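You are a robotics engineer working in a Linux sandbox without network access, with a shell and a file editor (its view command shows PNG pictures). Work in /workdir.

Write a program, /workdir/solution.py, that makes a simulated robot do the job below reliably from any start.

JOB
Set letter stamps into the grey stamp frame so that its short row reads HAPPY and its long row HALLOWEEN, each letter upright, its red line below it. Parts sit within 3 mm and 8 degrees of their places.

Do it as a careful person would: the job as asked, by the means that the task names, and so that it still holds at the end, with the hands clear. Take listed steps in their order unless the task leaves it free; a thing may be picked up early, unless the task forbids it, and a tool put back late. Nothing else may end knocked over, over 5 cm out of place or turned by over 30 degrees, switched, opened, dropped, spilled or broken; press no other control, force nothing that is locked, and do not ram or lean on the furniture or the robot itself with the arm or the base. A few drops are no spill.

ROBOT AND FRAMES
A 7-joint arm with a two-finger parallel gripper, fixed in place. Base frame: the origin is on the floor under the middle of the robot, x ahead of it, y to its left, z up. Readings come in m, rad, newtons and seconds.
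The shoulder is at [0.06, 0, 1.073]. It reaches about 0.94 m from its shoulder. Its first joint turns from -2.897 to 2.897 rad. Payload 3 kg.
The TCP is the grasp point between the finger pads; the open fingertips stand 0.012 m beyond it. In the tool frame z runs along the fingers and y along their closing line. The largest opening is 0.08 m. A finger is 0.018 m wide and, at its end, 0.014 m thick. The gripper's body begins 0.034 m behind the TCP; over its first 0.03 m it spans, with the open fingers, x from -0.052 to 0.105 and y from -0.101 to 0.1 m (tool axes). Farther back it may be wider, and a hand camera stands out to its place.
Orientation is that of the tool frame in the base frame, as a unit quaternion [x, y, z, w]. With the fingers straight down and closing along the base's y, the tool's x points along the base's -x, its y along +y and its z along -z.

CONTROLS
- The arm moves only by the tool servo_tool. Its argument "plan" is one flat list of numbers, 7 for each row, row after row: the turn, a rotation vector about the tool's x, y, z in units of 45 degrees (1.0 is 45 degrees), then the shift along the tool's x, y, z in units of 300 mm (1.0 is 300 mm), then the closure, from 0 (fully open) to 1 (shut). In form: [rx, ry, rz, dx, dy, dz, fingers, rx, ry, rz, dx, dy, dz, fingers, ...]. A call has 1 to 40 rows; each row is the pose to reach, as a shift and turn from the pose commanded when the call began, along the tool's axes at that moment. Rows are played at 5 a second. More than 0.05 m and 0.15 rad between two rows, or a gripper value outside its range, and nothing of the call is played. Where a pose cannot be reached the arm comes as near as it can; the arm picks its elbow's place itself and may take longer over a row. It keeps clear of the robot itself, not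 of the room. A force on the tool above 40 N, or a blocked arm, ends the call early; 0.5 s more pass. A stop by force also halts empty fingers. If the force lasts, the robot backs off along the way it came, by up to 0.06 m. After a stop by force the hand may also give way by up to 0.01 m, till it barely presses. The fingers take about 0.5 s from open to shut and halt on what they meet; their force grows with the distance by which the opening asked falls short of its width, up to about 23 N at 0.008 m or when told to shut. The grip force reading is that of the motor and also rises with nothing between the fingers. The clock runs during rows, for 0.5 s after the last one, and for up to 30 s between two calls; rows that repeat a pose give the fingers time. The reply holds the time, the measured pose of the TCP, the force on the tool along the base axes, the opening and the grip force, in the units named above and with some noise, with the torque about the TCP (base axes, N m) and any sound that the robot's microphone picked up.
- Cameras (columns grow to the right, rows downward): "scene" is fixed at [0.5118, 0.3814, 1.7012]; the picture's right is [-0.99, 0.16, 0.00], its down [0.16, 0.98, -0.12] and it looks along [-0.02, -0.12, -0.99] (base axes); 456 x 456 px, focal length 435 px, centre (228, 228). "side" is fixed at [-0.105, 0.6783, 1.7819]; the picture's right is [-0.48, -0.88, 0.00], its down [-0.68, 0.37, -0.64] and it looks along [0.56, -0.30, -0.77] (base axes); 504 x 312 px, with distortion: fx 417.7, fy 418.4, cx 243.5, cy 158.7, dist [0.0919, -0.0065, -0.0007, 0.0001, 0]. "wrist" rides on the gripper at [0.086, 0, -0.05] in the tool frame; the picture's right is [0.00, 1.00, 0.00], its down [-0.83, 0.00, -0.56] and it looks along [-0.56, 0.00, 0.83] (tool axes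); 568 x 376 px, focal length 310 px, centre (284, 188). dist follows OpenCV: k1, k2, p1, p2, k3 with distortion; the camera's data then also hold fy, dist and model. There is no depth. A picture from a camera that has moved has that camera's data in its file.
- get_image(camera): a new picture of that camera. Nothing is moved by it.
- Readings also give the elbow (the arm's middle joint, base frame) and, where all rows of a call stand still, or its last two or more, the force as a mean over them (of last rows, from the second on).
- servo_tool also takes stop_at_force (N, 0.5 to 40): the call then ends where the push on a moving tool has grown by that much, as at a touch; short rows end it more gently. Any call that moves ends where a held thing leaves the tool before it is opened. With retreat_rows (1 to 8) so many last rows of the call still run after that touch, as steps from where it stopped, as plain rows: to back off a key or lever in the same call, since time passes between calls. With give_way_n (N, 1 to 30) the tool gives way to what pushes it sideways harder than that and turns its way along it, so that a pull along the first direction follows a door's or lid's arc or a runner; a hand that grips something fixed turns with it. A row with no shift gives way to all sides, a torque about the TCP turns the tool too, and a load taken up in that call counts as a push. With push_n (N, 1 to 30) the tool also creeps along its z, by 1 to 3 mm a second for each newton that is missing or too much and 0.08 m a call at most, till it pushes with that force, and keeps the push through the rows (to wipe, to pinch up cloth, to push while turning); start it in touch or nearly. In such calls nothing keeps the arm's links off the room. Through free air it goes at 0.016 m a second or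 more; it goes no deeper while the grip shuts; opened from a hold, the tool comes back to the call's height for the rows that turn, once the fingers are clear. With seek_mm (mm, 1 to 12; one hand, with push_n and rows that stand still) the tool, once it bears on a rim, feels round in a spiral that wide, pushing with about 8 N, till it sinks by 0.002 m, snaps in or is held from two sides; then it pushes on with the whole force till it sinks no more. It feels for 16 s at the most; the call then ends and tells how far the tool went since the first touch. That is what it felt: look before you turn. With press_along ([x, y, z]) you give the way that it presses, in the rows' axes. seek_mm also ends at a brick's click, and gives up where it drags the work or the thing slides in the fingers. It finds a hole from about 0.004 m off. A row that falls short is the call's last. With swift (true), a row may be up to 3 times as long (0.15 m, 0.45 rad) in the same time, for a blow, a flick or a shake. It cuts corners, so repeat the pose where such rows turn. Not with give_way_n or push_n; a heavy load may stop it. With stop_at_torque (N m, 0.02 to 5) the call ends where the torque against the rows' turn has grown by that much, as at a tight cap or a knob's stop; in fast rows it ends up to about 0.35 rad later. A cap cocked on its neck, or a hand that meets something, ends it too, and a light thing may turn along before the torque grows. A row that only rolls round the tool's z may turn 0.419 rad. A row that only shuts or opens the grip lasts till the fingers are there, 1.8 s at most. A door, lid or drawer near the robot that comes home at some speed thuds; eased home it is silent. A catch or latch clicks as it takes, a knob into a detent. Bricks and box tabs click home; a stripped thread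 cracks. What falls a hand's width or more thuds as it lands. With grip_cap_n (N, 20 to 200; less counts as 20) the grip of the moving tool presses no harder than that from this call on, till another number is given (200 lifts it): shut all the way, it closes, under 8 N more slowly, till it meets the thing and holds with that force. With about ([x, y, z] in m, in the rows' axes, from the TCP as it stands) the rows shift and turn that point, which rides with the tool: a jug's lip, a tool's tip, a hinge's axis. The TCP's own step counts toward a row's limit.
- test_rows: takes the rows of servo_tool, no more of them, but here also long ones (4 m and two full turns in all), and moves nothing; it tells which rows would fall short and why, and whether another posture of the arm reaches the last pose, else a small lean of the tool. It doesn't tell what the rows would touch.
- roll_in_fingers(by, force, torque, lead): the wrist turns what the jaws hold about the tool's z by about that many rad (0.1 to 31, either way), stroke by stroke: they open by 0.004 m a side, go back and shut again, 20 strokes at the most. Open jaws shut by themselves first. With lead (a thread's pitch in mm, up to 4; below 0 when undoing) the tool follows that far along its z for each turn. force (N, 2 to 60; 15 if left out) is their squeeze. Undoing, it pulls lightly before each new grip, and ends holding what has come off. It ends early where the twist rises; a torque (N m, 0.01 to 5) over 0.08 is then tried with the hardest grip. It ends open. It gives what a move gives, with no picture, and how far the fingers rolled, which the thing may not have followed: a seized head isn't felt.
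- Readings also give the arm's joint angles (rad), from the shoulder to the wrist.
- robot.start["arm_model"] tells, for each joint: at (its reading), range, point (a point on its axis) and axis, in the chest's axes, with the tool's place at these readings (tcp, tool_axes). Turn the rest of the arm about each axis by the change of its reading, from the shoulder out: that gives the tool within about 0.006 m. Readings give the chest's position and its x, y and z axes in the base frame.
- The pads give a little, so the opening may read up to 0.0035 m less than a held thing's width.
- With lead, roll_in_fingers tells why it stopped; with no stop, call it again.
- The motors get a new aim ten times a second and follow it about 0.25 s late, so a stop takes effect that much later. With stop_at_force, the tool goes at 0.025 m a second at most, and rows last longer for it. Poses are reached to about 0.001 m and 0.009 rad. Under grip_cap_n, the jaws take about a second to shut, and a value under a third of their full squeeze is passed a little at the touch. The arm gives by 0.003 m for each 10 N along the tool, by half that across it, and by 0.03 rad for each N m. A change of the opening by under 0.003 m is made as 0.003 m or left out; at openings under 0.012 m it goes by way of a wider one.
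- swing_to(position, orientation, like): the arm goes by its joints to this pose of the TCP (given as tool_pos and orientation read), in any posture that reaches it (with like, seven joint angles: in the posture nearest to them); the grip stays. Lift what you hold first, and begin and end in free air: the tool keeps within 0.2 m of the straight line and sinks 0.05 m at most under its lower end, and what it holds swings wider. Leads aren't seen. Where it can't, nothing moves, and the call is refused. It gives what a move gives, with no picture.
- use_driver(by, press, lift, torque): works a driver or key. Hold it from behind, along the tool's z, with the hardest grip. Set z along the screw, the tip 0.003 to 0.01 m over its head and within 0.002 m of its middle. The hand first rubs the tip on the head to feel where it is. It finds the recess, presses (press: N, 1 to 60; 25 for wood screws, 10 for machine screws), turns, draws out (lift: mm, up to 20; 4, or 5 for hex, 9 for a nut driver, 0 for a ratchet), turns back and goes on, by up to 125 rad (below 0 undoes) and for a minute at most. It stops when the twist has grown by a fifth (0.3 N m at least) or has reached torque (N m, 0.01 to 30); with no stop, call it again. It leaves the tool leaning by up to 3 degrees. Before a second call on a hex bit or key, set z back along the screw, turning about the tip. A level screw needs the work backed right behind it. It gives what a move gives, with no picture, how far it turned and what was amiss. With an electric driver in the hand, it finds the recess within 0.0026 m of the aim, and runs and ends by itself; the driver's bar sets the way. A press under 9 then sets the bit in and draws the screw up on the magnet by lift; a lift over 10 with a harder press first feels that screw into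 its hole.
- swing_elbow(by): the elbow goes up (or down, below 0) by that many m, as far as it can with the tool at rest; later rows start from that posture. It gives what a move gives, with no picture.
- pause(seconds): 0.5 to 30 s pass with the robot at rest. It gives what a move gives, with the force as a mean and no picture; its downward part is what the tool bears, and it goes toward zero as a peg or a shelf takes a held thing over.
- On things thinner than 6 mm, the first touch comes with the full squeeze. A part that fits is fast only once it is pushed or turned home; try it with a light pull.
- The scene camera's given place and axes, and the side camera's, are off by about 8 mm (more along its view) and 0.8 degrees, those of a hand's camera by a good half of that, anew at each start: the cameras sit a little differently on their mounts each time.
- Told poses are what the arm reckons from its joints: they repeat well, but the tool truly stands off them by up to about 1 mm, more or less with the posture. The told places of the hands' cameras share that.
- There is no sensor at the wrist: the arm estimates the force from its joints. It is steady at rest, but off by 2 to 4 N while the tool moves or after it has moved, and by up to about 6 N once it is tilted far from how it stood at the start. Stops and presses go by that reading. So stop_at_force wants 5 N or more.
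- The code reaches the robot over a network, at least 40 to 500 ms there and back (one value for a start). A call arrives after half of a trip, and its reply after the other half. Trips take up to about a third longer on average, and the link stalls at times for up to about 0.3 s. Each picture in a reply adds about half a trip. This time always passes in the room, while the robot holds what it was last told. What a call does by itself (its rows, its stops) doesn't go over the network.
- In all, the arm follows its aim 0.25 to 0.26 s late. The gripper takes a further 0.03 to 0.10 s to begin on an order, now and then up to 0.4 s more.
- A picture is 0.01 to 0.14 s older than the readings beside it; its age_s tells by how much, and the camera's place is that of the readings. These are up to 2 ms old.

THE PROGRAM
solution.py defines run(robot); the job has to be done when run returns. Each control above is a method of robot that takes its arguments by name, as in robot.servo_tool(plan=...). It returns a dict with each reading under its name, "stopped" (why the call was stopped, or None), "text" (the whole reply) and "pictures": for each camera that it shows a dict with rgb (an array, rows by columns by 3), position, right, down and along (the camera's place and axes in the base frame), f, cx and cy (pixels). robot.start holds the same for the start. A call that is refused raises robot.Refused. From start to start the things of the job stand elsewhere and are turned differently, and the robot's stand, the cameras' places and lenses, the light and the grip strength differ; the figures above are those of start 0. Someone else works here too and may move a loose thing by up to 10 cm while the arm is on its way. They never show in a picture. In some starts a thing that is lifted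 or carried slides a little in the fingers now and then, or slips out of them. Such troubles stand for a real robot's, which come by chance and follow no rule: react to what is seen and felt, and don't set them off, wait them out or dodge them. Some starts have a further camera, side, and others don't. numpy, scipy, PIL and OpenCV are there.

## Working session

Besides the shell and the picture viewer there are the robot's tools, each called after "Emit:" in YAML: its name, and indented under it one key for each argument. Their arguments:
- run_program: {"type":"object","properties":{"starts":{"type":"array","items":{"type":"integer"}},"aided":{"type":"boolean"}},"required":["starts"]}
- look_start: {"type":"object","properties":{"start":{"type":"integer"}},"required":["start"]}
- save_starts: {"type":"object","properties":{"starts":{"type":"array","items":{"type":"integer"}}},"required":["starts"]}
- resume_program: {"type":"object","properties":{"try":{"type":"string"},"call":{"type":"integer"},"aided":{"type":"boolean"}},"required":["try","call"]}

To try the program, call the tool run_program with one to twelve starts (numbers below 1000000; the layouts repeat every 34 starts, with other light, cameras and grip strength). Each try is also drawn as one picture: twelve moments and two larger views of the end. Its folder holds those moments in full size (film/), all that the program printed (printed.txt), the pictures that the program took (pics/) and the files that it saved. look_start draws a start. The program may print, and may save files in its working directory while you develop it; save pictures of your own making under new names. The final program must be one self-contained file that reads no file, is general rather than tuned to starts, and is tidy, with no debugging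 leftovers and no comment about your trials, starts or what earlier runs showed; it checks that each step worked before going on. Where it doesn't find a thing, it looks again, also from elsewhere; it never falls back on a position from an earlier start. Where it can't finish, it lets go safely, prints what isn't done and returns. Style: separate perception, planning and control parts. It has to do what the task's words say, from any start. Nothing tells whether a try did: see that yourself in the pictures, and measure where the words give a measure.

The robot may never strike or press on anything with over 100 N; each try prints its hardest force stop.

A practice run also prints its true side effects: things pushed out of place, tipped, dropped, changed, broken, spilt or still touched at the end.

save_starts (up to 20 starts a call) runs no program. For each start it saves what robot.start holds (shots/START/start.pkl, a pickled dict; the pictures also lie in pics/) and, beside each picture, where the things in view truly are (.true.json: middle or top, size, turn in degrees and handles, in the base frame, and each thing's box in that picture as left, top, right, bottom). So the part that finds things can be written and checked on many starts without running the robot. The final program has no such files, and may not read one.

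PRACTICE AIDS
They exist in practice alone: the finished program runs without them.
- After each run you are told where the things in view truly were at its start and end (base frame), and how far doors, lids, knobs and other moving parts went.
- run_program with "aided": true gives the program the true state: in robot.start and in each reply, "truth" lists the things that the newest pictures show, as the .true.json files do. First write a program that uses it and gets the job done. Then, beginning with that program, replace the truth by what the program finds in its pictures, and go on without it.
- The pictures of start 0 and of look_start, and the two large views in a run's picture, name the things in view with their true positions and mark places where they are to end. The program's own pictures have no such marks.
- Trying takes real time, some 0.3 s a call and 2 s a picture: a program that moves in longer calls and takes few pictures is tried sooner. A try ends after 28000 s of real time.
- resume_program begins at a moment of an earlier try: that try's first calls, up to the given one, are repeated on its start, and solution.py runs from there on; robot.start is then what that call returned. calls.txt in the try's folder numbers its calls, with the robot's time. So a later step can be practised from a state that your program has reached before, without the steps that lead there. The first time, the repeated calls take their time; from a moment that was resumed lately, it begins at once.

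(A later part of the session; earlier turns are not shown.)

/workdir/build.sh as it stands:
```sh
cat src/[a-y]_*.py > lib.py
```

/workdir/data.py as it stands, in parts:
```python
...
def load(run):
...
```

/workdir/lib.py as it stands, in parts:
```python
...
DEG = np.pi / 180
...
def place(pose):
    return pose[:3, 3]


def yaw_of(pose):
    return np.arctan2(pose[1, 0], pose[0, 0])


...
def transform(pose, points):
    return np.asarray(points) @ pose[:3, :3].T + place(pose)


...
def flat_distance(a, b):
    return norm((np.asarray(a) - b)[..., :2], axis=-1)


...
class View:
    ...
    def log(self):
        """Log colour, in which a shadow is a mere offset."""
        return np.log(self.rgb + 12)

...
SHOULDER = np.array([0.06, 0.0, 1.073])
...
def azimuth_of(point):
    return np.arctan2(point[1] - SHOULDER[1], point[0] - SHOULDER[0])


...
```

```bash
cd /workdir; cat src/h_kin.py src/m_control.py; cat data.py; diff lib.py solution.py
```

```text
# ======================================================================================
# Planning: what the arm can reach and how it gets there
# ======================================================================================

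SHOULDER = np.array([0.06, 0.0, 1.073])
ARM_LENGTH = 0.7175         # shoulder to wrist, all but stretched
WRIST_OFFSET = 0.088        # from the wrist to the tool's axis
WRIST_TO_TCP = 0.207        # along the tool's axis
TWIST_RANGE = np.array([-112, 202]) * DEG
FULL_OPENING = 80 * MM
FINGERTIP = 12 * MM         # beyond the TCP
FINGERS_DOWN = np.diag([-1.0, 1.0, -1.0])


def tool_pose(position, heading, lean=0.0):
    """The camera looks towards `heading`; a positive lean swings the fingertips that way too."""
    return make_pose(position, turn("z", heading) @ turn("y", -lean) @ FINGERS_DOWN)


def heading_of(tool):
    return np.arctan2(-tool[0, 1], tool[1, 1])


def lean_of(tool):
    return np.arctan2(-tool[2, 0], -tool[2, 2])


def azimuth_of(point):
    return np.arctan2(point[1] - SHOULDER[1], point[0] - SHOULDER[0])


def around_shoulder(azimuth, radius, z):
    return np.array([SHOULDER[0] + radius * np.cos(azimuth),
                     SHOULDER[1] + radius * np.sin(azimuth), z])


def twist_of(tool):
    return wrap(heading_of(tool) - azimuth_of(place(tool)), TWIST_RANGE.mean())


def spare_reach(tool):
    x, y, z = transform(inv(tool), SHOULDER)
    return ARM_LENGTH - np.hypot(np.hypot(x, y) - WRIST_OFFSET, z + WRIST_TO_TCP)


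def within_reach(tool, margin=0.0):
    radius, twist = flat_distance(place(tool), SHOULDER), twist_of(tool)
    outward_lean = lean_of(tool) * np.cos(twist)
    return (spare_reach(tool) > margin and radius > 0.3 and TWIST_RANGE[0] < twist < TWIST_RANGE[1]
            and outward_lean < np.interp(radius, [0.35, 0.6, 0.85], [25, 42, 70]) * DEG)


def route(start, goal, stride=0.04):
    """Poses from start to goal on an arc round the shoulder, unwinding the wrist as needed."""
    def coordinates(tool):
        return np.array([azimuth_of(place(tool)), flat_distance(place(tool), SHOULDER), tool[2, 3],
                         twist_of(tool), lean_of(tool)])

    def pose_at(azimuth, radius, z, twist, lean):
        tool = tool_pose(around_shoulder(azimuth, radius, z), azimuth + twist, lean)
        radius += 1.2 * min(spare_reach(tool), 0)
        return make_pose(around_shoulder(azimuth, radius, z), tool[:3, :3])
    first, last = coordinates(start), coordinates(goal)
    azimuth, radius, z, twist, lean = last - first
    length = norm([azimuth * max(first[1], last[1]), radius, z])
    count = int(max(length / stride, np.hypot(azimuth + twist, lean) / 0.135)) + 1
    return [pose_at(*values) for values in np.linspace(first, last, count + 1)[1:-1]] + [goal]


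def straight(start, shift, stride):
    count = int(norm(shift) / stride) + 1
    return [shifted(start, np.asarray(shift) * (i + 1) / count) for i in range(count)]


def aiming_pose(mount, target, heading, lean, distance):
    """The tool pose that has the target a little above the middle of the hand camera's picture."""
    tool = tool_pose((0, 0, 0), heading, lean)
    return shifted(tool, target - transform(tool @ mount, np.array([0, -0.12, 1]) * distance))


# ======================================================================================
# Control
# ======================================================================================

MOST_ROWS = 40


class Arm:
    """The robot's controls in terms of poses and openings."""

    def __init__(self, robot):
        self.robot = robot
        self.reading = robot.start
        self.asked_opening = robot.start["opening"]
        self.told_mount = inv(self.pose) @ told_pose(self.picture("wrist"))
        self.corrections = {"wrist": np.eye(4), "scene": np.eye(4)}

    @property
    def pose(self):
        rotation = Rotation.from_quat(self.reading["orientation"]).as_matrix()
        return make_pose(self.reading["tool_pos"], rotation)

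    @property
    def opening(self):
        return self.reading["opening"]

    @property
    def mount(self):
        """The hand camera's pose in the tool frame."""
        return self.told_mount @ self.corrections["wrist"]

    def picture(self, camera):
        return self.robot.get_image(camera=camera)["pictures"][camera]

    def look(self, camera="wrist"):
        view = View(self.picture(camera), self.corrections[camera])
        if camera == "wrist":
            for side in (-1, 1):
                finger = [[x, side * (self.opening / 2 + y), z] for x in (-10 * MM, 10 * MM)
                          for y, z in np.array([[0, 12], [15, 12], [0, -12], [28, -40]]) * MM]
                view.hide(transform(self.pose, finger), 4)
        return view

    def rows(self, poses):
        closure = float(np.clip(1 - self.asked_opening / FULL_OPENING, 0, 1))
        plan = []
        for step in inv(self.pose) @ np.array(poses):
            rotation = Rotation.from_matrix(step[:3, :3]).as_rotvec()
            plan += [*(rotation / (45 * DEG)).tolist(), *(place(step) / 0.3).tolist(), closure]
        return plan

    def can_follow(self, poses):
        keep = np.unique(np.linspace(0, len(poses) - 1, MOST_ROWS).round().astype(int))
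        try:
            reply = self.robot.test_rows(plan=self.rows([poses[i] for i in keep]))
        except self.robot.Refused:
            return False
        return "row" not in str(reply.get("would fall short", ""))

    def follow(self, poses, **options):
        """Goes through the poses. Tells whether it did so without a stop."""
        for first in range(0, len(poses), MOST_ROWS):
            plan = self.rows(poses[first:first + MOST_ROWS])
            self.reading = self.robot.servo_tool(plan=plan, **options)
            if self.reading["stopped"]:
                return False
        return True

    def go(self, goal):
        return self.follow(route(self.pose, goal)) and norm(place(self.pose) - place(goal)) < 6 * MM


from lib import *
import pickle,glob
def load(run):
    D=pickle.load(open(run+'/log.pkl','rb'))
    for e in D['log']:
        if e['cam']=='wrist':
            v=View(e['pic'],D['c'])
            for side in (-1, 1):
                finger = [[x, side * (e['opening'] / 2 + y), z] for x in (-10 * MM, 10 * MM)
                          for y, z in np.array([[0, 12], [15, 12], [0, -12], [28, -40]]) * MM]
                v.hide(transform(e['tool'], finger), 4)
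        else: v=View(e['pic'],np.eye(4))
        yield D,e,v
422,571d421
< # Perception: the printed faces of standing stamps
< # ======================================================================================
< 
< # The type face as outlines (x, y, x, y, ...) in tenths of a millimetre. It includes letters
< # that the words don't need, so that they aren't taken for ones that they do.
< GLYPHS = {
<     "A": [[-32, -42, -21, 76, 17, 76, 28, -42, 8, -42, 6, -22, -9, -22, -11, -42],
<           [-7, -5, 4, -5, -2, 54]],
<     "B": [[-28, -42, -28, 76, 1, 76, 16, 73, 25, 63, 27, 38, 17, 23, 26, 13, 28, -20, 20, -37,
<            8, -42], [-6, 31, 5, 34, 5, 55, -6, 58], [-6, -22, 6, -19, 6, 9, -6, 13]],
<     "E": [[-24, -42, -24, 76, 22, 76, 22, 55, -2, 55, -2, 29, 21, 29, 21, 9, -2, 9, -2, -21,
<            23, -21, 23, -42]],
<     "H": [[-30, -42, -30, 76, -8, 76, -8, 32, 5, 32, 5, 76, 27, 76, 27, -42, 5, -42, 5, 13,
<            -8, 13, -8, -42]],
<     "L": [[-23, -42, -23, 76, -1, 76, -1, -23, 23, -23, 23, -42]],
<     "N": [[-29, -42, -29, 76, -6, 76, 7, 20, 7, 76, 28, 76, 28, -42, 6, -42, -7, 16, -7, -42]],
<     "O": [[-29, -18, -29, 52, -22, 69, -10, 75, 6, 75, 19, 68, 25, 53, 25, -19, 19, -34, 6, -41,
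<            -10, -41, -22, -34], [-8, -16, -8, 50, -2, 56, 4, 50, 4, -16, -2, -22]],
<     "P": [[-28, -42, -28, 76, 10, 76, 22, 68, 27, 55, 27, 23, 18, 9, 7, 5, -6, 5, -6, -42],
<           [-6, 25, 2, 25, 6, 32, 6, 49, 2, 55, -6, 55]],
<     "R": [[-28, -42, -28, 76, 14, 76, 26, 65, 29, 47, 28, 30, 19, 20, 27, 9, 27, -42, 5, -42,
<            5, 8, -5, 12, -5, -42], [-5, 31, 6, 34, 6, 53, -5, 56]],
<     "S": [[-3, -41, -19, -36, -27, -21, -28, 1, -8, 1, -8, -16, -1, -22, 5, -18, 6, -7, 0, 6,
<            -24, 30, -28, 48, -26, 61, -19, 71, -2, 75, 19, 68, 24, 58, 25, 42, 6, 42, 5, 51,
<            -2, 56, -8, 51, -7, 42, 21, 14, 26, 0, 26, -17, 18, -36]],
<     "T": [[-12, -42, -12, 54, -26, 54, -26, 76, 24, 76, 24, 54, 10, 54, 10, -42]],
<     "W": [[-34, -42, -47, 76, -26, 76, -19, 2, -11, 76, 9, 76, 17, 2, 23, 76, 44, 76, 32, -42,
<            6, -42, -1, 14, -8, -42]],
<     "Y": [[-12, -42, -12, -1, -30, 76, -10, 76, -2, 38, 6, 76, 27, 76, 9, -1, 9, -42]],
< }
< RED_LINE = [[-60, -74, -60, -62, 60, -62, 60, -74]]
< LETTERS = "".join(GLYPHS)
< FACE_HALF = 8.5 * MM
< FACE_CELL = 0.5 * MM
< 
< 
< @lru_cache
< def printed_faces():
<     """Darkness and redness of each letter's face."""
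<     size = Grid(np.eye(4), FACE_HALF, FACE_CELL).size
< 
<     def filled(outlines):
<         fine = np.zeros(np.multiply(size, 5), np.float32)
<         cv2.fillPoly(fine, [np.reshape(line, (-1, 2)) + len(fine) // 2 for line in outlines], 1)
<         return cv2.resize(fine, size, interpolation=cv2.INTER_AREA)
<     line = filled(RED_LINE)
<     return np.array([np.dstack([0.8 * ink + 0.66 * line, 0.04 * ink + 0.48 * line])
<                      for ink in map(filled, GLYPHS.values())])
< 
< 
< def unit_patterns(patches):
<     """Two-channel patches as unit vectors, free of an even or evenly sloping light."""
<     size = patches.shape[-2]
<     basis = np.vstack([np.ones(size * size), np.indices((size, size)).reshape(2, -1) - size // 2])
<     basis /= norm(basis, axis=1, keepdims=True)
<     flat = patches.reshape(len(patches), -1, 2)
<     flat = (flat - basis.T @ (basis @ flat)).reshape(len(patches), -1)
<     return flat / (norm(flat, axis=1, keepdims=True) + 1e-6)
< 
< 
< def face_templates(resolution):
<     sigma = 0.6 * MM / FACE_CELL / np.maximum(resolution, 0.3)
<     return ndimage.gaussian_filter(printed_faces(), (0, sigma[1], sigma[0], 0), mode="constant")
< 
< 
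< def face_colours(view, faces, step=1):
<     points = Grid(np.eye(4), FACE_HALF, FACE_CELL).points[step - 1::step, step - 1::step]
<     pixels = view.project(np.array([transform(face, points) for face in faces]))
<     return np.maximum(sample(view.rgb, pixels, cv2.INTER_CUBIC), 0) + 1
< 
< 
< def darkness_and_redness(rgb):
<     rgb = rgb / rgb.mean(axis=(1, 2), keepdims=True)
<     return np.stack([-rgb[..., 1], 1.5 * (rgb[..., 0] - rgb[..., 1])], axis=-1)
< 
< 
< @dataclass
< class Face:
<     pose: np.ndarray    # middle of the face, at the height that its apparent size tells
<     letter: str
<     score: float        # correlation with that letter
<     margin: float       # how much worse the next best letter fits, as a ratio of squared errors
<     resolution: float
< 
< 
< def read_face(view, pose):
<     """Aligns a roughly placed face with the letter that fits it best, whatever blur and gamma."""
<     def moved(x):
<         sight = place(view.pose) - place(pose)
<         return shifted(pose @ level_pose([x[0] * MM, x[1] * MM, 0], x[2] / 6), sight * x[3] / 12)
<     templates = unit_patterns(face_templates(view.resolution(pose)))
<     for probe in (0.6, 0.4, 0.25, 0.25, 0.25):
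<         steps = np.vstack([np.zeros(4), probe * np.eye(4), -probe * np.eye(4)])
<         rgb = face_colours(view, [moved(step) for step in steps])
<         rgb = np.concatenate([rgb, [rgb[0] ** 1.5, blurred(rgb[0], 0.8)]])
<         patterns = unit_patterns(darkness_and_redness(rgb))
<         slopes = np.vstack([(patterns[1:5] - patterns[5:9]) / (2 * probe),
<                             patterns[9:] - patterns[0]]).T
<         gaps = (templates - patterns[0]).T
<         changes = np.linalg.solve(slopes.T @ slopes + 5e-4 * np.eye(6), slopes.T @ gaps)
<         errors = ((gaps - slopes @ changes) ** 2).sum(axis=0)
<         best, second = np.argsort(errors)[:2]
<         pose = moved(np.clip(changes[:, best], -2 * probe, 2 * probe))
<     return Face(pose, LETTERS[best], 1 - errors[best] / 2, errors[second] / errors[best],
<                 view.resolution(pose).min())
< 
< 
< def rough_face(view, spot):
<     """The pose of a face round a dark spot, turned by its red line; None if there is none."""
<     resolution = view.resolution(make_pose(spot))
<     if resolution.min() < 0.6:
<         return None
< 
<     def best_of(guesses, templates):
<         stress_line = [1, 3]
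<         patterns = unit_patterns(darkness_and_redness(face_colours(view, guesses, 2)) * stress_line)
<         scores = (patterns @ unit_patterns(templates[:, 1::2, 1::2] * stress_line).T).max(axis=1)
<         return guesses[scores.argmax()], scores.max()
<     pose, score = best_of([level_pose(spot, yaw) @ make_pose([0, y * MM, 0])
<                            for yaw in np.arange(0, 360, 15) * DEG for y in range(-5, 4)],
<                           face_templates(np.array([0.7, 0.7])).mean(axis=0, keepdims=True))
<     if score < 0.45:
<         return None
<     pose, score = best_of([pose @ level_pose([x * MM / 2, y * MM / 2, 0], yaw * 6 * DEG)
<                            for x, y, yaw in product(range(-3, 4), range(-1, 2), range(-2, 3))],
<                           face_templates(np.minimum(resolution, 1.2)))
<     return pose if score > 0.6 else None
< 
< 
< def find_faces(view, centre, half):
<     """Printed faces that look up, at about the height of `centre` and within `half` of it."""
<     grid = Grid(make_pose(centre), half, MM)
<     green = view.rectify(view.log[..., 1], grid)
<     darkness = blurred(cv2.morphologyEx(green, cv2.MORPH_BLACKHAT, disc(6)), 2.5)
<     darkness *= cv2.erode(view.rectify(view.clear, grid), disc(6))
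<     faces = []
<     for peak in peaks(darkness, 0.1, 7, 80):
<         spot = grid.point(*peak)
<         if any(norm(view.at_height(place(f.pose), centre[2]) - spot) < 0.6 * HEAD for f in faces):
<             continue
<         pose = rough_face(view, spot)
<         if pose is not None:
<             face = read_face(view, pose)
<             corners = transform(face.pose, np.array(list(product((-7, 7), (-8, 8), [0]))) * MM)
<             if face.score > 0.93 and view.sees(corners).all():
<                 faces.append(face)
<     return faces
< 
< 
< # ======================================================================================
722a573,614
> import pickle
> def run(robot):
>     arm=Arm(robot); log=[]; truth={}
>     def picture(camera):
>         r=robot.get_image(camera=camera)
>         for t in r['truth']: truth[t['name'],tuple(t['centre'])]=t
>         log.append(dict(cam=camera,pic=r['pictures'][camera],truth=r['truth'],tool=arm.pose,opening=arm.opening,tag=tag[0]))
>         return r['pictures'][camera]
>     arm.picture=picture; tag=['scene']
>     v=arm.look('scene')
>     P=plates_in_overview(v,FRAME,np.arange(.6,.95,.08),3)
>     p,sh=fit_frame(v,P[0].pose,.012); p,sh=fit_frame(v,p,.012)
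>     az=azimuth_of(place(p))
>     for s in (1,-1):
>         arm.go(tool_pose(around_shoulder(az+s*55*DEG,.4,p[2,3]+.27),az+s*55*DEG)); arm.look('scene')
>     views=[];poses=[];tag[0]='calib'
>     for tw,lean,d in [(0,0,.25),(-90,0,.24),(-90,-20,.22),(0,10,.21),(90,15,.2),(90,-20,.22),(180,0,.22)]:
>         g=aiming_pose(arm.mount,place(p),yaw_of(p)+(90+tw)*DEG,lean*DEG,d)
>         ok=arm.go(g); v=arm.look(); v.clear[250:]=0
>         sc,pl=search_plate_near(v,Plate(FRAME,p),.04)
>         q,sh=fit_frame(v,pl.pose,.006); q,sh=fit_frame(v,q,.003)
>         print(ok,round(spare_reach(g),3),round(float(sc),2),round(sh,2),place(q).round(4))
>         if not views: p=q
>         views.append(v);poses.append(q)
>     c,p=calibrate_camera(views,poses); arm.corrections['wrist']=c
>     print('calib',place(c)*1000,place(p),yaw_of(p)/DEG)
>     for v in views: print(((place(fit_frame(v,p)[0])-place(p))*1000).round(2))
>     print(robot.test_rows(plan=[0,0,0,0,0,0,0])['text'])
>     S=sorted([t for t in truth.values() if 'letter' in t['name']],key=lambda t:azimuth_of(t['centre']))
>     rng=np.random.default_rng(0)
>     for t in S:
>         top=np.array(t['centre'][:2]+[t['foot_top_z'][1]])
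>         for d,op in ((.21,.08),(.145,.036)):
>             tag[0]=('view',d,t)
>             c0=[aiming_pose(arm.mount,top,h*DEG,l*DEG,d) for h in range(0,360,15) for l in (-25,-12,0,12)]
>             if d<.2: c0=[g for g in c0 if g[2,3]>top[2]+.045]
>             g=min([g for g in c0 if within_reach(g,.004)],key=lambda g:abs(twist_of(g)-twist_of(arm.pose))*.1+abs(lean_of(g)+(12*DEG if d>.2 else 0))+rng.random()*.1)
>             arm.asked_opening=op
>             if d>.2: arm.go(shifted(arm.pose,UP*.04))
>             if not arm.go(g): print('short',spare_reach(g),twist_of(g)/DEG,lean_of(g)/DEG,arm.reading['text'])
>             arm.look()
>     pickle.dump(dict(log=log,c=c,frame=p,mount=arm.told_mount),open('log.pkl','wb'))
```

View /workdir/start0/pics/000_scene.png

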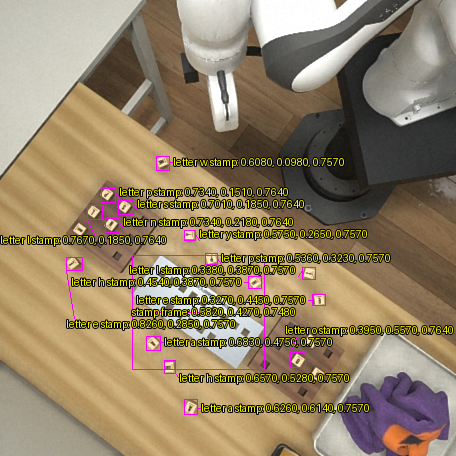

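```bash
cd /workdir; ls runs/007_start22 runs/007_start22/pics | head -80; ls v | head -80; cat mont.py; cat t5.py; cat t2.py
```

```text
runs/007_start22:
calls.txt
film
film.png
log.pkl
pics
printed.txt
solution.py

runs/007_start22/pics:
000_scene.json
000_scene.png
000_side.json
000_side.png
000_wrist.json
000_wrist.png
001_wrist.json
001_wrist.png
002_scene.json
002_scene.png
005_scene.json
005_scene.png
008_scene.json
008_scene.png
010_wrist.json
010_wrist.png
013_wrist.json
013_wrist.png
015_wrist.json
015_wrist.png
018_wrist.json
018_wrist.png
020_wrist.json
020_wrist.png
023_wrist.json
023_wrist.png
025_wrist.json
025_wrist.png
030_wrist.json
030_wrist.png
033_wrist.json
033_wrist.png
037_wrist.json
037_wrist.png
039_wrist.json
039_wrist.png
043_wrist.json
043_wrist.png
045_wrist.json
045_wrist.png
048_wrist.json
048_wrist.png
051_wrist.json
051_wrist.png
055_wrist.json
055_wrist.png
057_wrist.json
057_wrist.png
061_wrist.json
061_wrist.png
063_wrist.json
063_wrist.png
067_wrist.json
067_wrist.png
069_wrist.json
069_wrist.png
073_wrist.json
073_wrist.png
075_wrist.json
075_wrist.png
079_wrist.json
079_wrist.png
081_wrist.json
081_wrist.png
085_wrist.json
085_wrist.png
087_wrist.json
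087_wrist.png
090_wrist.json
090_wrist.png
a.png
b.png
m0.png
m12.png
m18.png
m24.png
m30.png
m6.png
import sys
from PIL import Image, ImageDraw
def mont(files,out,cols=3,scale=1.0):
    ims=[Image.open(f).convert('RGB') for f in files]
    w=max(i.size[0] for i in ims);h=max(i.size[1] for i in ims)
    M=Image.new('RGB',(w*cols,h*((len(ims)+cols-1)//cols)))
    for k,i in enumerate(ims):
        ImageDraw.Draw(i).text((3,3),files[k].split('/')[-1],fill=(255,0,255))
        M.paste(i,(w*(k%cols),h*(k//cols)))
    M.resize((int(M.size[0]*scale),int(M.size[1]*scale)),Image.LANCZOS).save(out)
if __name__=='__main__':
    mont(sys.argv[4:],sys.argv[1],int(sys.argv[2]),float(sys.argv[3]))
from data import *
import time,sys
rows=[];tt=[]
for run in sorted(glob.glob('runs/007*')):
    T={}
    for D,e,v in load(run):
        for t in e['truth']:
            if 'letter' in t['name']: T[t['name'],tuple(t['centre'])]=t
    T=list(T.values())
    for i,(D,e,v) in enumerate(load(run)):
        if e['cam']!='wrist': continue
        z=D['frame'][2,3]+.022;t0=time.time()
        F=find_faces(v,v.at_height(transform(v.pose,UP),z),.25);tt.append(time.time()-t0)
        used=set()
        for t in T:
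            if t['tilt']: continue
            p=level_pose(t['centre'][:2]+[t['foot_top_z'][1]-.756+D['frame'][2,3]],t['yaw']*DEG)
            m=[k for k,f in enumerate(F) if norm(v.at_height(place(f.pose),p[2,3])-place(p))<.008]
            if m:
                f=F[m[0]];used.add(m[0])
                rows.append([f.resolution,f.score,f.margin,f.letter==t['name'][7].upper(),*(v.at_height(place(f.pose),p[2,3])-place(p))[:2]*1000,(f.pose[2,3]-p[2,3])*1000,wrap(yaw_of(f.pose)-yaw_of(p))/DEG])
                if not rows[-1][3]: print('wrong',run,i,t['name'],f.letter,np.round(rows[-1],2))
            elif v.sees(Grid(p,.01,.01).points).all() and v.resolution(p).min()>.8: print('miss',run,i,t['name'],v.resolution(p).round(2),v.project(place(p)).round())
        for k,f in enumerate(F):
            if k not in used and not (f.letter in 'BR' and f.score>.95): print('extra',run,i,f.letter,round(f.score,2),round(f.margin,2),round(f.resolution,2),place(f.pose).round(3))
R=np.array(rows);print(np.mean(tt))
for lo,hi in ((0,.7),(.7,.9),(.9,1.1),(1.1,1.4),(1.4,1.8),(1.8,9)):
    r=R[(R[:,0]>=lo)&(R[:,0]<hi)]
    print(lo,len(r),'score',np.percentile(r[:,1],[0,5,50]).round(3),'margin',np.percentile(r[:,2],[0,5,50]).round(2),r[:,3].mean().round(3),'mean',r[:,4:].mean(0).round(2),'sd',r[:,4:].std(0).round(2),'max',np.abs(r[:,4:]).max(0).round(1))
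from lib import *
import pickle,json,time
for s in range(34):
    d=pickle.load(open(f'shots/{s}/start.pkl','rb'))
    T=json.load(open(f'shots/{s}/pics/000_scene.true.json'))['things'][0]
    v=View(d['pictures']['scene'],np.eye(4));t=time.time()
    P=plates_in_overview(v,FRAME,np.arange(.6,.95,.08),3)
    if not P: print(s,'none');continue
    sc=search_plate_near(v,P[0],.01)[0]
    flip=search_plate_near(v,Plate(FRAME,P[0].pose@level_pose((0,0,0),np.pi)),.01)[0]
    p,sh=fit_frame(v,P[0].pose,.012)
    p,sh=fit_frame(v,p,.012)
    z=p[2,3]-.002
    rough=search_plates(v,RACK,v.at_height(transform(v.pose,UP),z),.5,np.arange(0,90,10)*DEG,.006,4)
    R=[search_plate_near(v,r[1],.015) for r in rough]
    print(s,len(P),'%.2f %.2f'%(sc,flip),np.round((place(p)-T['centre']-[0,0,.008])*1000),round(yaw_of(p)/DEG-T['yaw'],1),'%.2f'%sh,[(round(float(a),2),np.round(transform(inv(p),place(b.pose))[:2]*1000).astype(int).tolist()) for a,b in R],'%.1fs'%(time.time()-t))
```

```bash
cd /workdir; ls runs/006_start22/pics runs/005_start0/pics | grep png; python3 mont.py v/a.png 3 1.0 runs/007_start22/pics/005_scene.png runs/007_start1/pics/005_scene.png runs/007_start7/pics/008_scene.png; python3 mont.py v/b.png 3 0.9 $(ls runs/006_start22/pics/*wrist.png | head -7 | tail -6)  $(ls runs/005_start0/pics/*wrist.png | tail -6)
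```

```text
000_scene.png
000_side.png
000_wrist.png
002_wrist.png
004_wrist.png
006_wrist.png
009_wrist.png
011_wrist.png
014_wrist.png
015_side.png
016_scene.png
018_wrist.png
021_wrist.png
023_wrist.png
026_wrist.png
029_wrist.png
032_wrist.png
034_wrist.png
036_wrist.png
038_wrist.png
041_wrist.png
043_wrist.png
048_wrist.png
000_scene.png
000_side.png
000_wrist.png
002_wrist.png
005_wrist.png
007_wrist.png
010_wrist.png
012_wrist.png
015_wrist.png
017_wrist.png
020_scene.png
022_scene.png
023_side.png
025_scene.png
026_side.png
028_scene.png
029_side.pngTraceback (most recent call last):
  File "/workdir/mont.py", line 12, in <module>
    mont(sys.argv[4:],sys.argv[1],int(sys.argv[2]),float(sys.argv[3]))
    ~~~~^^^^^^^^^^^^^^^^^^^^^^^^^^^^^^^^^^^^^^^^^^^^^^^^^^^^^^^^^^^^^^
  File "/workdir/mont.py", line 4, in mont
    ims=[Image.open(f).convert('RGB') for f in files]
         ~~~~~~~~~~^^^
    fp = builtins.open(filename, "rb")
FileNotFoundError: [Errno 2] No such file or directory: 'runs/007_start7/pics/008_scene.png'
```

View /workdir/v/a.png

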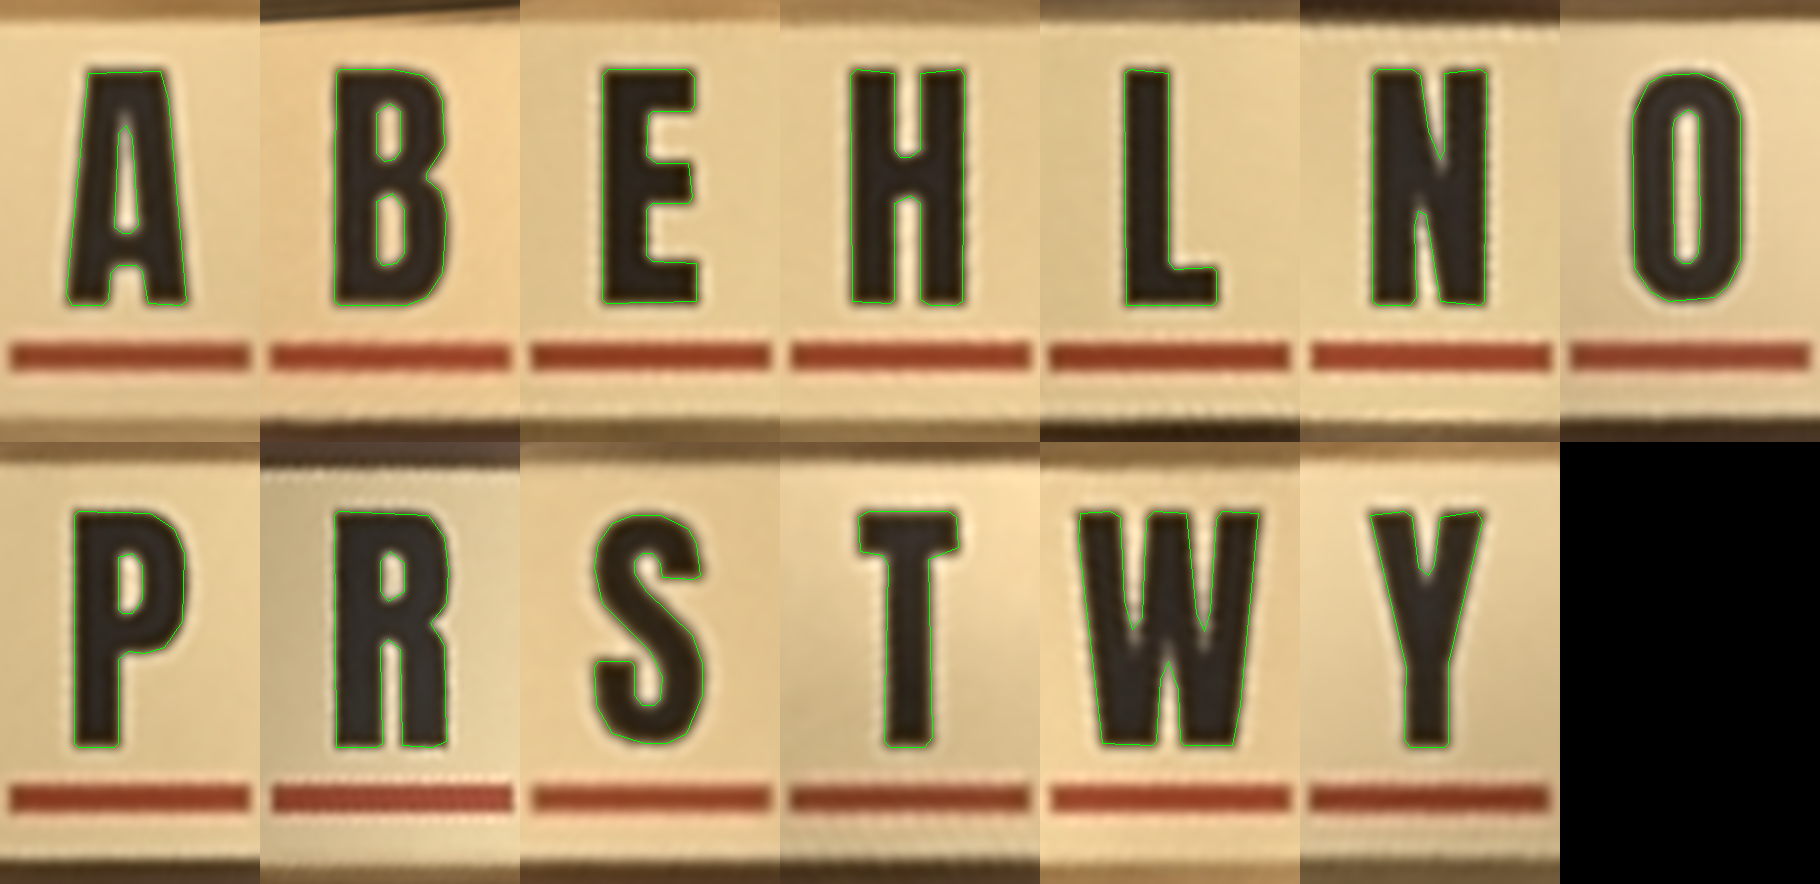

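View /workdir/v/b.png

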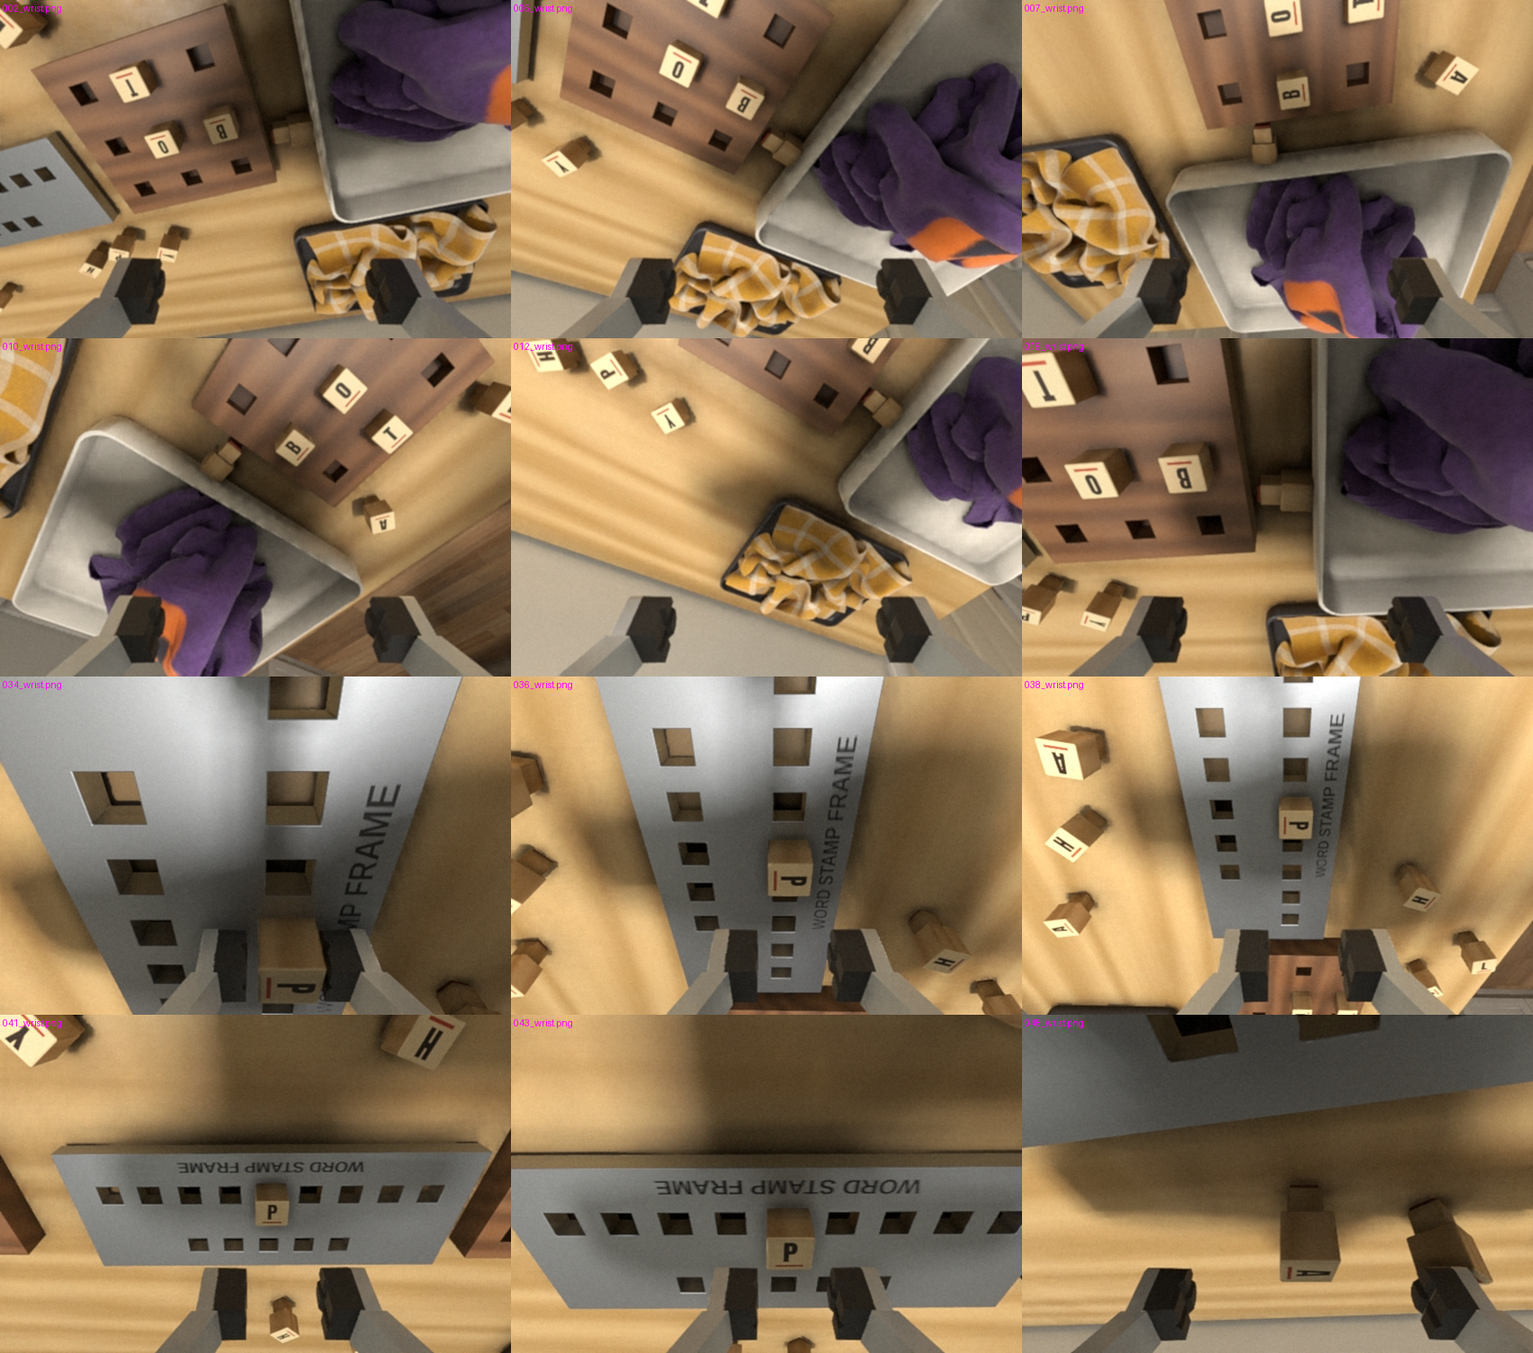

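```bash
cd /workdir; python3 mont.py v/a.png 4 1.0 $(for s in 22 1 7 12; do ls runs/007_start$s/pics/*scene.png | tail -2; done); python3 mont.py v/b.png 3 0.9 $(ls runs/005_start0/pics/*wrist.png | head -12) 
```

```text
(no output)
```

View /workdir/v/a.png

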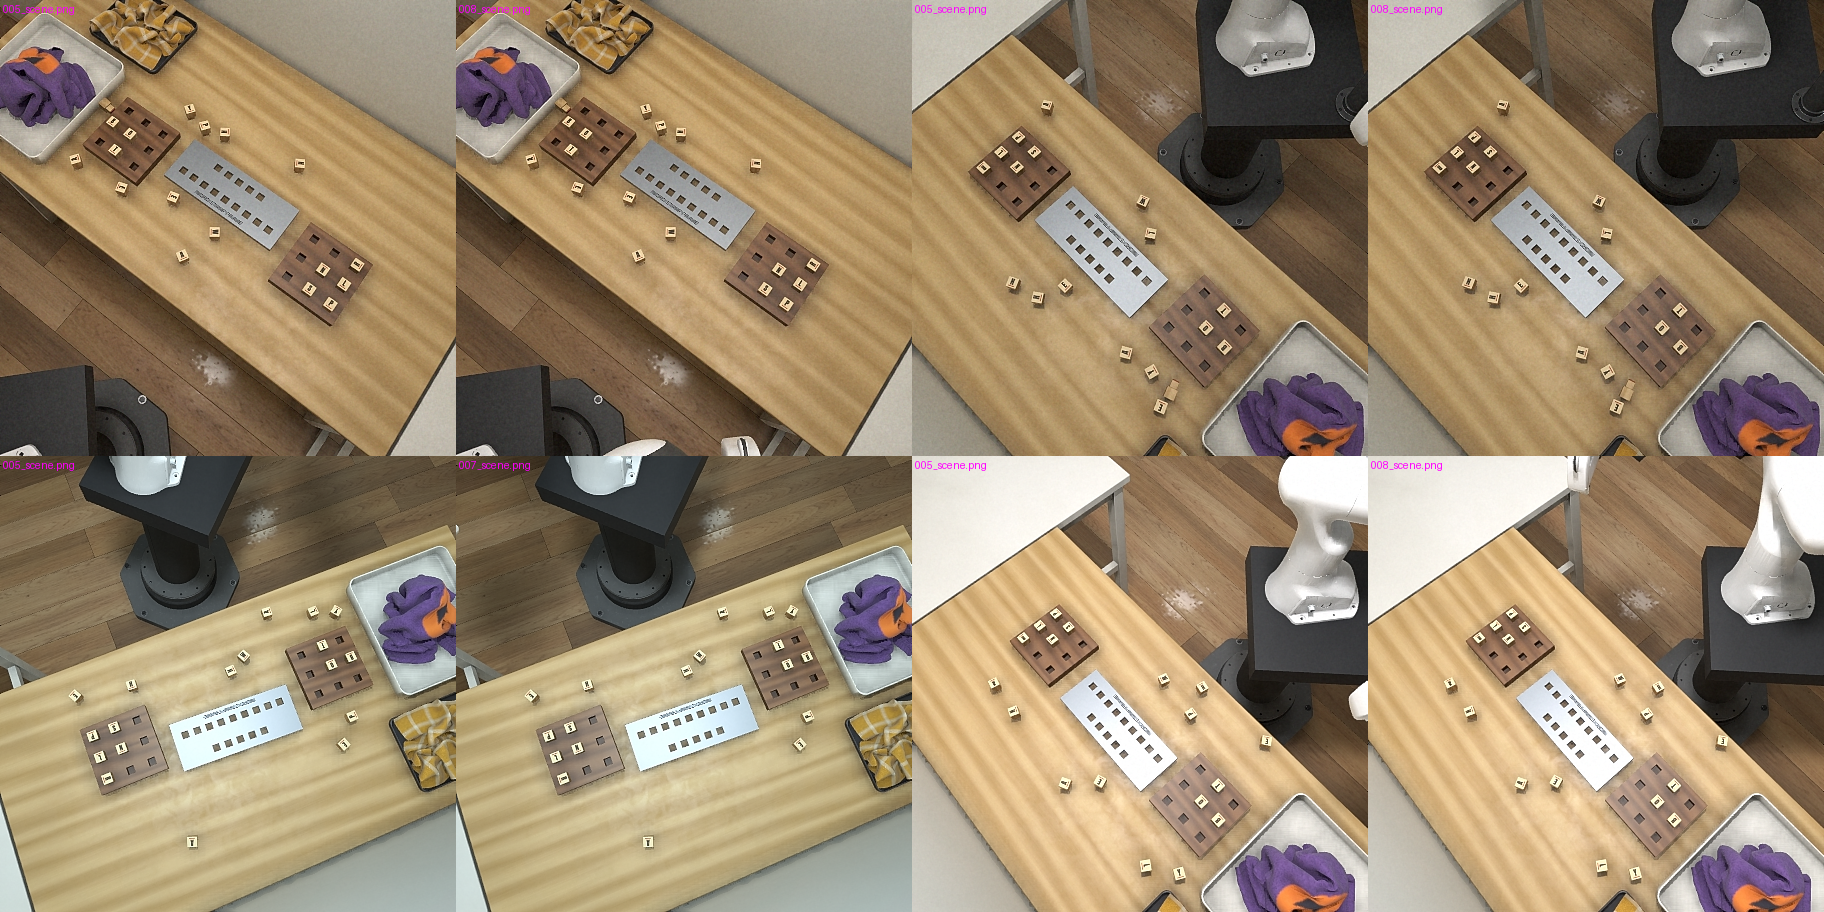

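View /workdir/v/b.png

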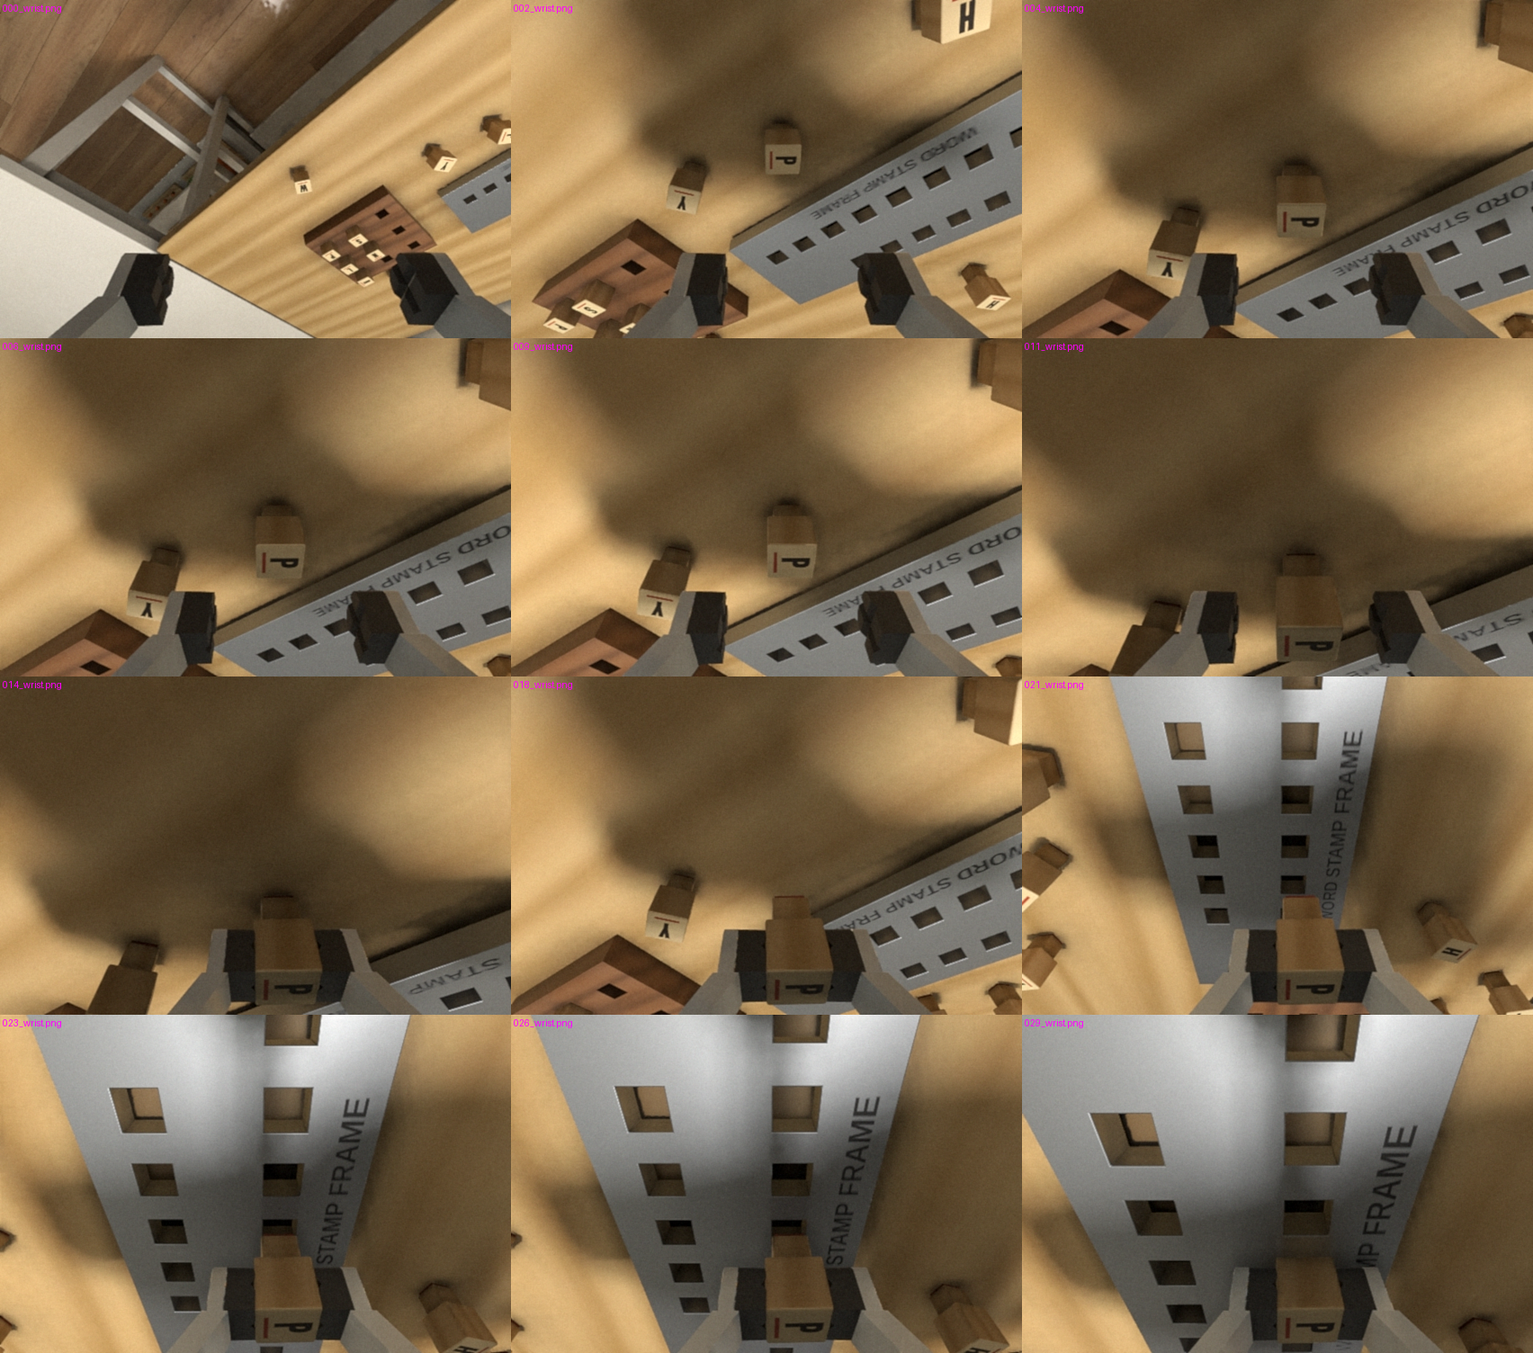

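```bash
cd /workdir; sh build.sh; cat > t8.py <<'EOF'
from data import *
for run in ['runs/007_start7']:
    T={}
    for D,e,v in load(run):
        for t in e['truth']:
            T[t['name'],tuple(t['centre'])]=t
    F=D['frame'];print(place(F),yaw_of(F)/DEG,azimuth_of(place(F))/DEG,flat_distance(place(F),SHOULDER))
    for t in T.values(): print(t['name'],(transform(inv(F),t['centre'])*1000).round())
# plane sweep on start 22
L=[(e,v) for D,e,v in load('runs/007_start22') if e['cam']=='wrist']
D=next(load('runs/007_start22'))[0];F=D['frame']
old=pickle.load(open('runs/006_start22/log.pkl','rb'))
print(type(old),len(old),old[0].keys() if isinstance(old[0],dict) else type(old[0]))
EOF
python3 t8.py; cat reach.py | head -40
```

```text
[0.56266663 0.45428026 0.75468039] -47.048614047375736 42.10540284034788 0.6775280769397796
stamp frame [-0. -1. -7.]
letter h stamp [ -31. -119.    2.]
letter a stamp [-153. -216.    2.]
letter p stamp [-240.   64.    2.]
letter p stamp [289. -82.   9.]
letter y stamp [-301. -166.    2.]
letter h stamp [ 182. -160.    2.]
letter a stamp [164. 187.   2.]
letter l stamp [-251. -184.    2.]
letter l stamp [287. -36.   9.]
letter o stamp [-240.  -55.    9.]
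letter w stamp [ -69. -139.    2.]
letter e stamp [-200.  112.    2.]
letter e stamp [ 300. -180.    2.]
letter n stamp [240. -37.   9.]
letter s stamp [241. -85.   9.]
letter t stamp [-238. -102.    9.]
left stamp rack [-240.  -55.   -4.]
right stamp rack [240. -37.  -4.]
letter r stamp [285.  11.   9.]
letter b stamp [-287.  -56.    9.]
<class 'list'> 14 dict_keys(['stopped', 'text', 'taken', 'truth', 'pictures', 'state'])
import json,glob,pickle,numpy as np
from exlib import tool_R
S=np.array([.06,0,1.073])
def stretch(p,z):
    v=p-0.207*z-S; a=v@z; b=np.linalg.norm(v-a*z)
    return np.hypot(a,b-0.088)
for s in range(34):
    th={}
    for f in glob.glob(f'shots/{s}/pics/*.true.json'):
        for t in json.load(open(f))['things']:
            th[(t['name'],tuple(t['centre']))]=t
    st=[t for t in th.values() if t['name']!='stamp frame']
    fr=[t for t in th.values() if t['name']=='stamp frame'][0]
    P=np.array([t['centre'] for t in st]); D=np.linalg.norm(P[:,None,:2]-P[None,:,:2],axis=2)+np.eye(len(P))
    loose=P[:,2]<.76
    a=np.radians(fr['yaw']); L=(P[:,:2]-fr['centre'][:2])@np.array([[np.cos(a),-np.sin(a)],[np.sin(a),np.cos(a)]])
    df=np.linalg.norm(np.maximum(np.abs(L)-[.135,.052],0),axis=1)
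    out=''
    for t in st:
        c=np.array(t['centre'])+[0,0,.0075]
        if stretch(c+[0,0,.006],np.array([0,0,-1.]))>0.712:
            best=[]
            for k in range(4):
                for l in range(0,61,1):
                    z=tool_R(np.radians(t['yaw']+90*k),np.radians(l))[:,2]
                    best.append((max(0.712,stretch(c-.006*z,z)),l,(t['yaw']+90*k-np.degrees(np.arctan2(c[1],c[0]-.06))+180)%360-180))
            b=min(best)
            out+=' | %s%s r%.3f s%.3f l%d off%d'%(t['name'][7],'(rack)' if t['centre'][2]>.76 else '',np.hypot(c[0]-.06,c[1]),*b)
    print(s,'gap %.3f fr %.3f'%(D[loose].min(),df.min()),'x%.2f %.2f y%.2f %.2f'%(L[:,0].min(),L[:,0].max(),L[:,1].min(),L[:,1].max()),out)
```

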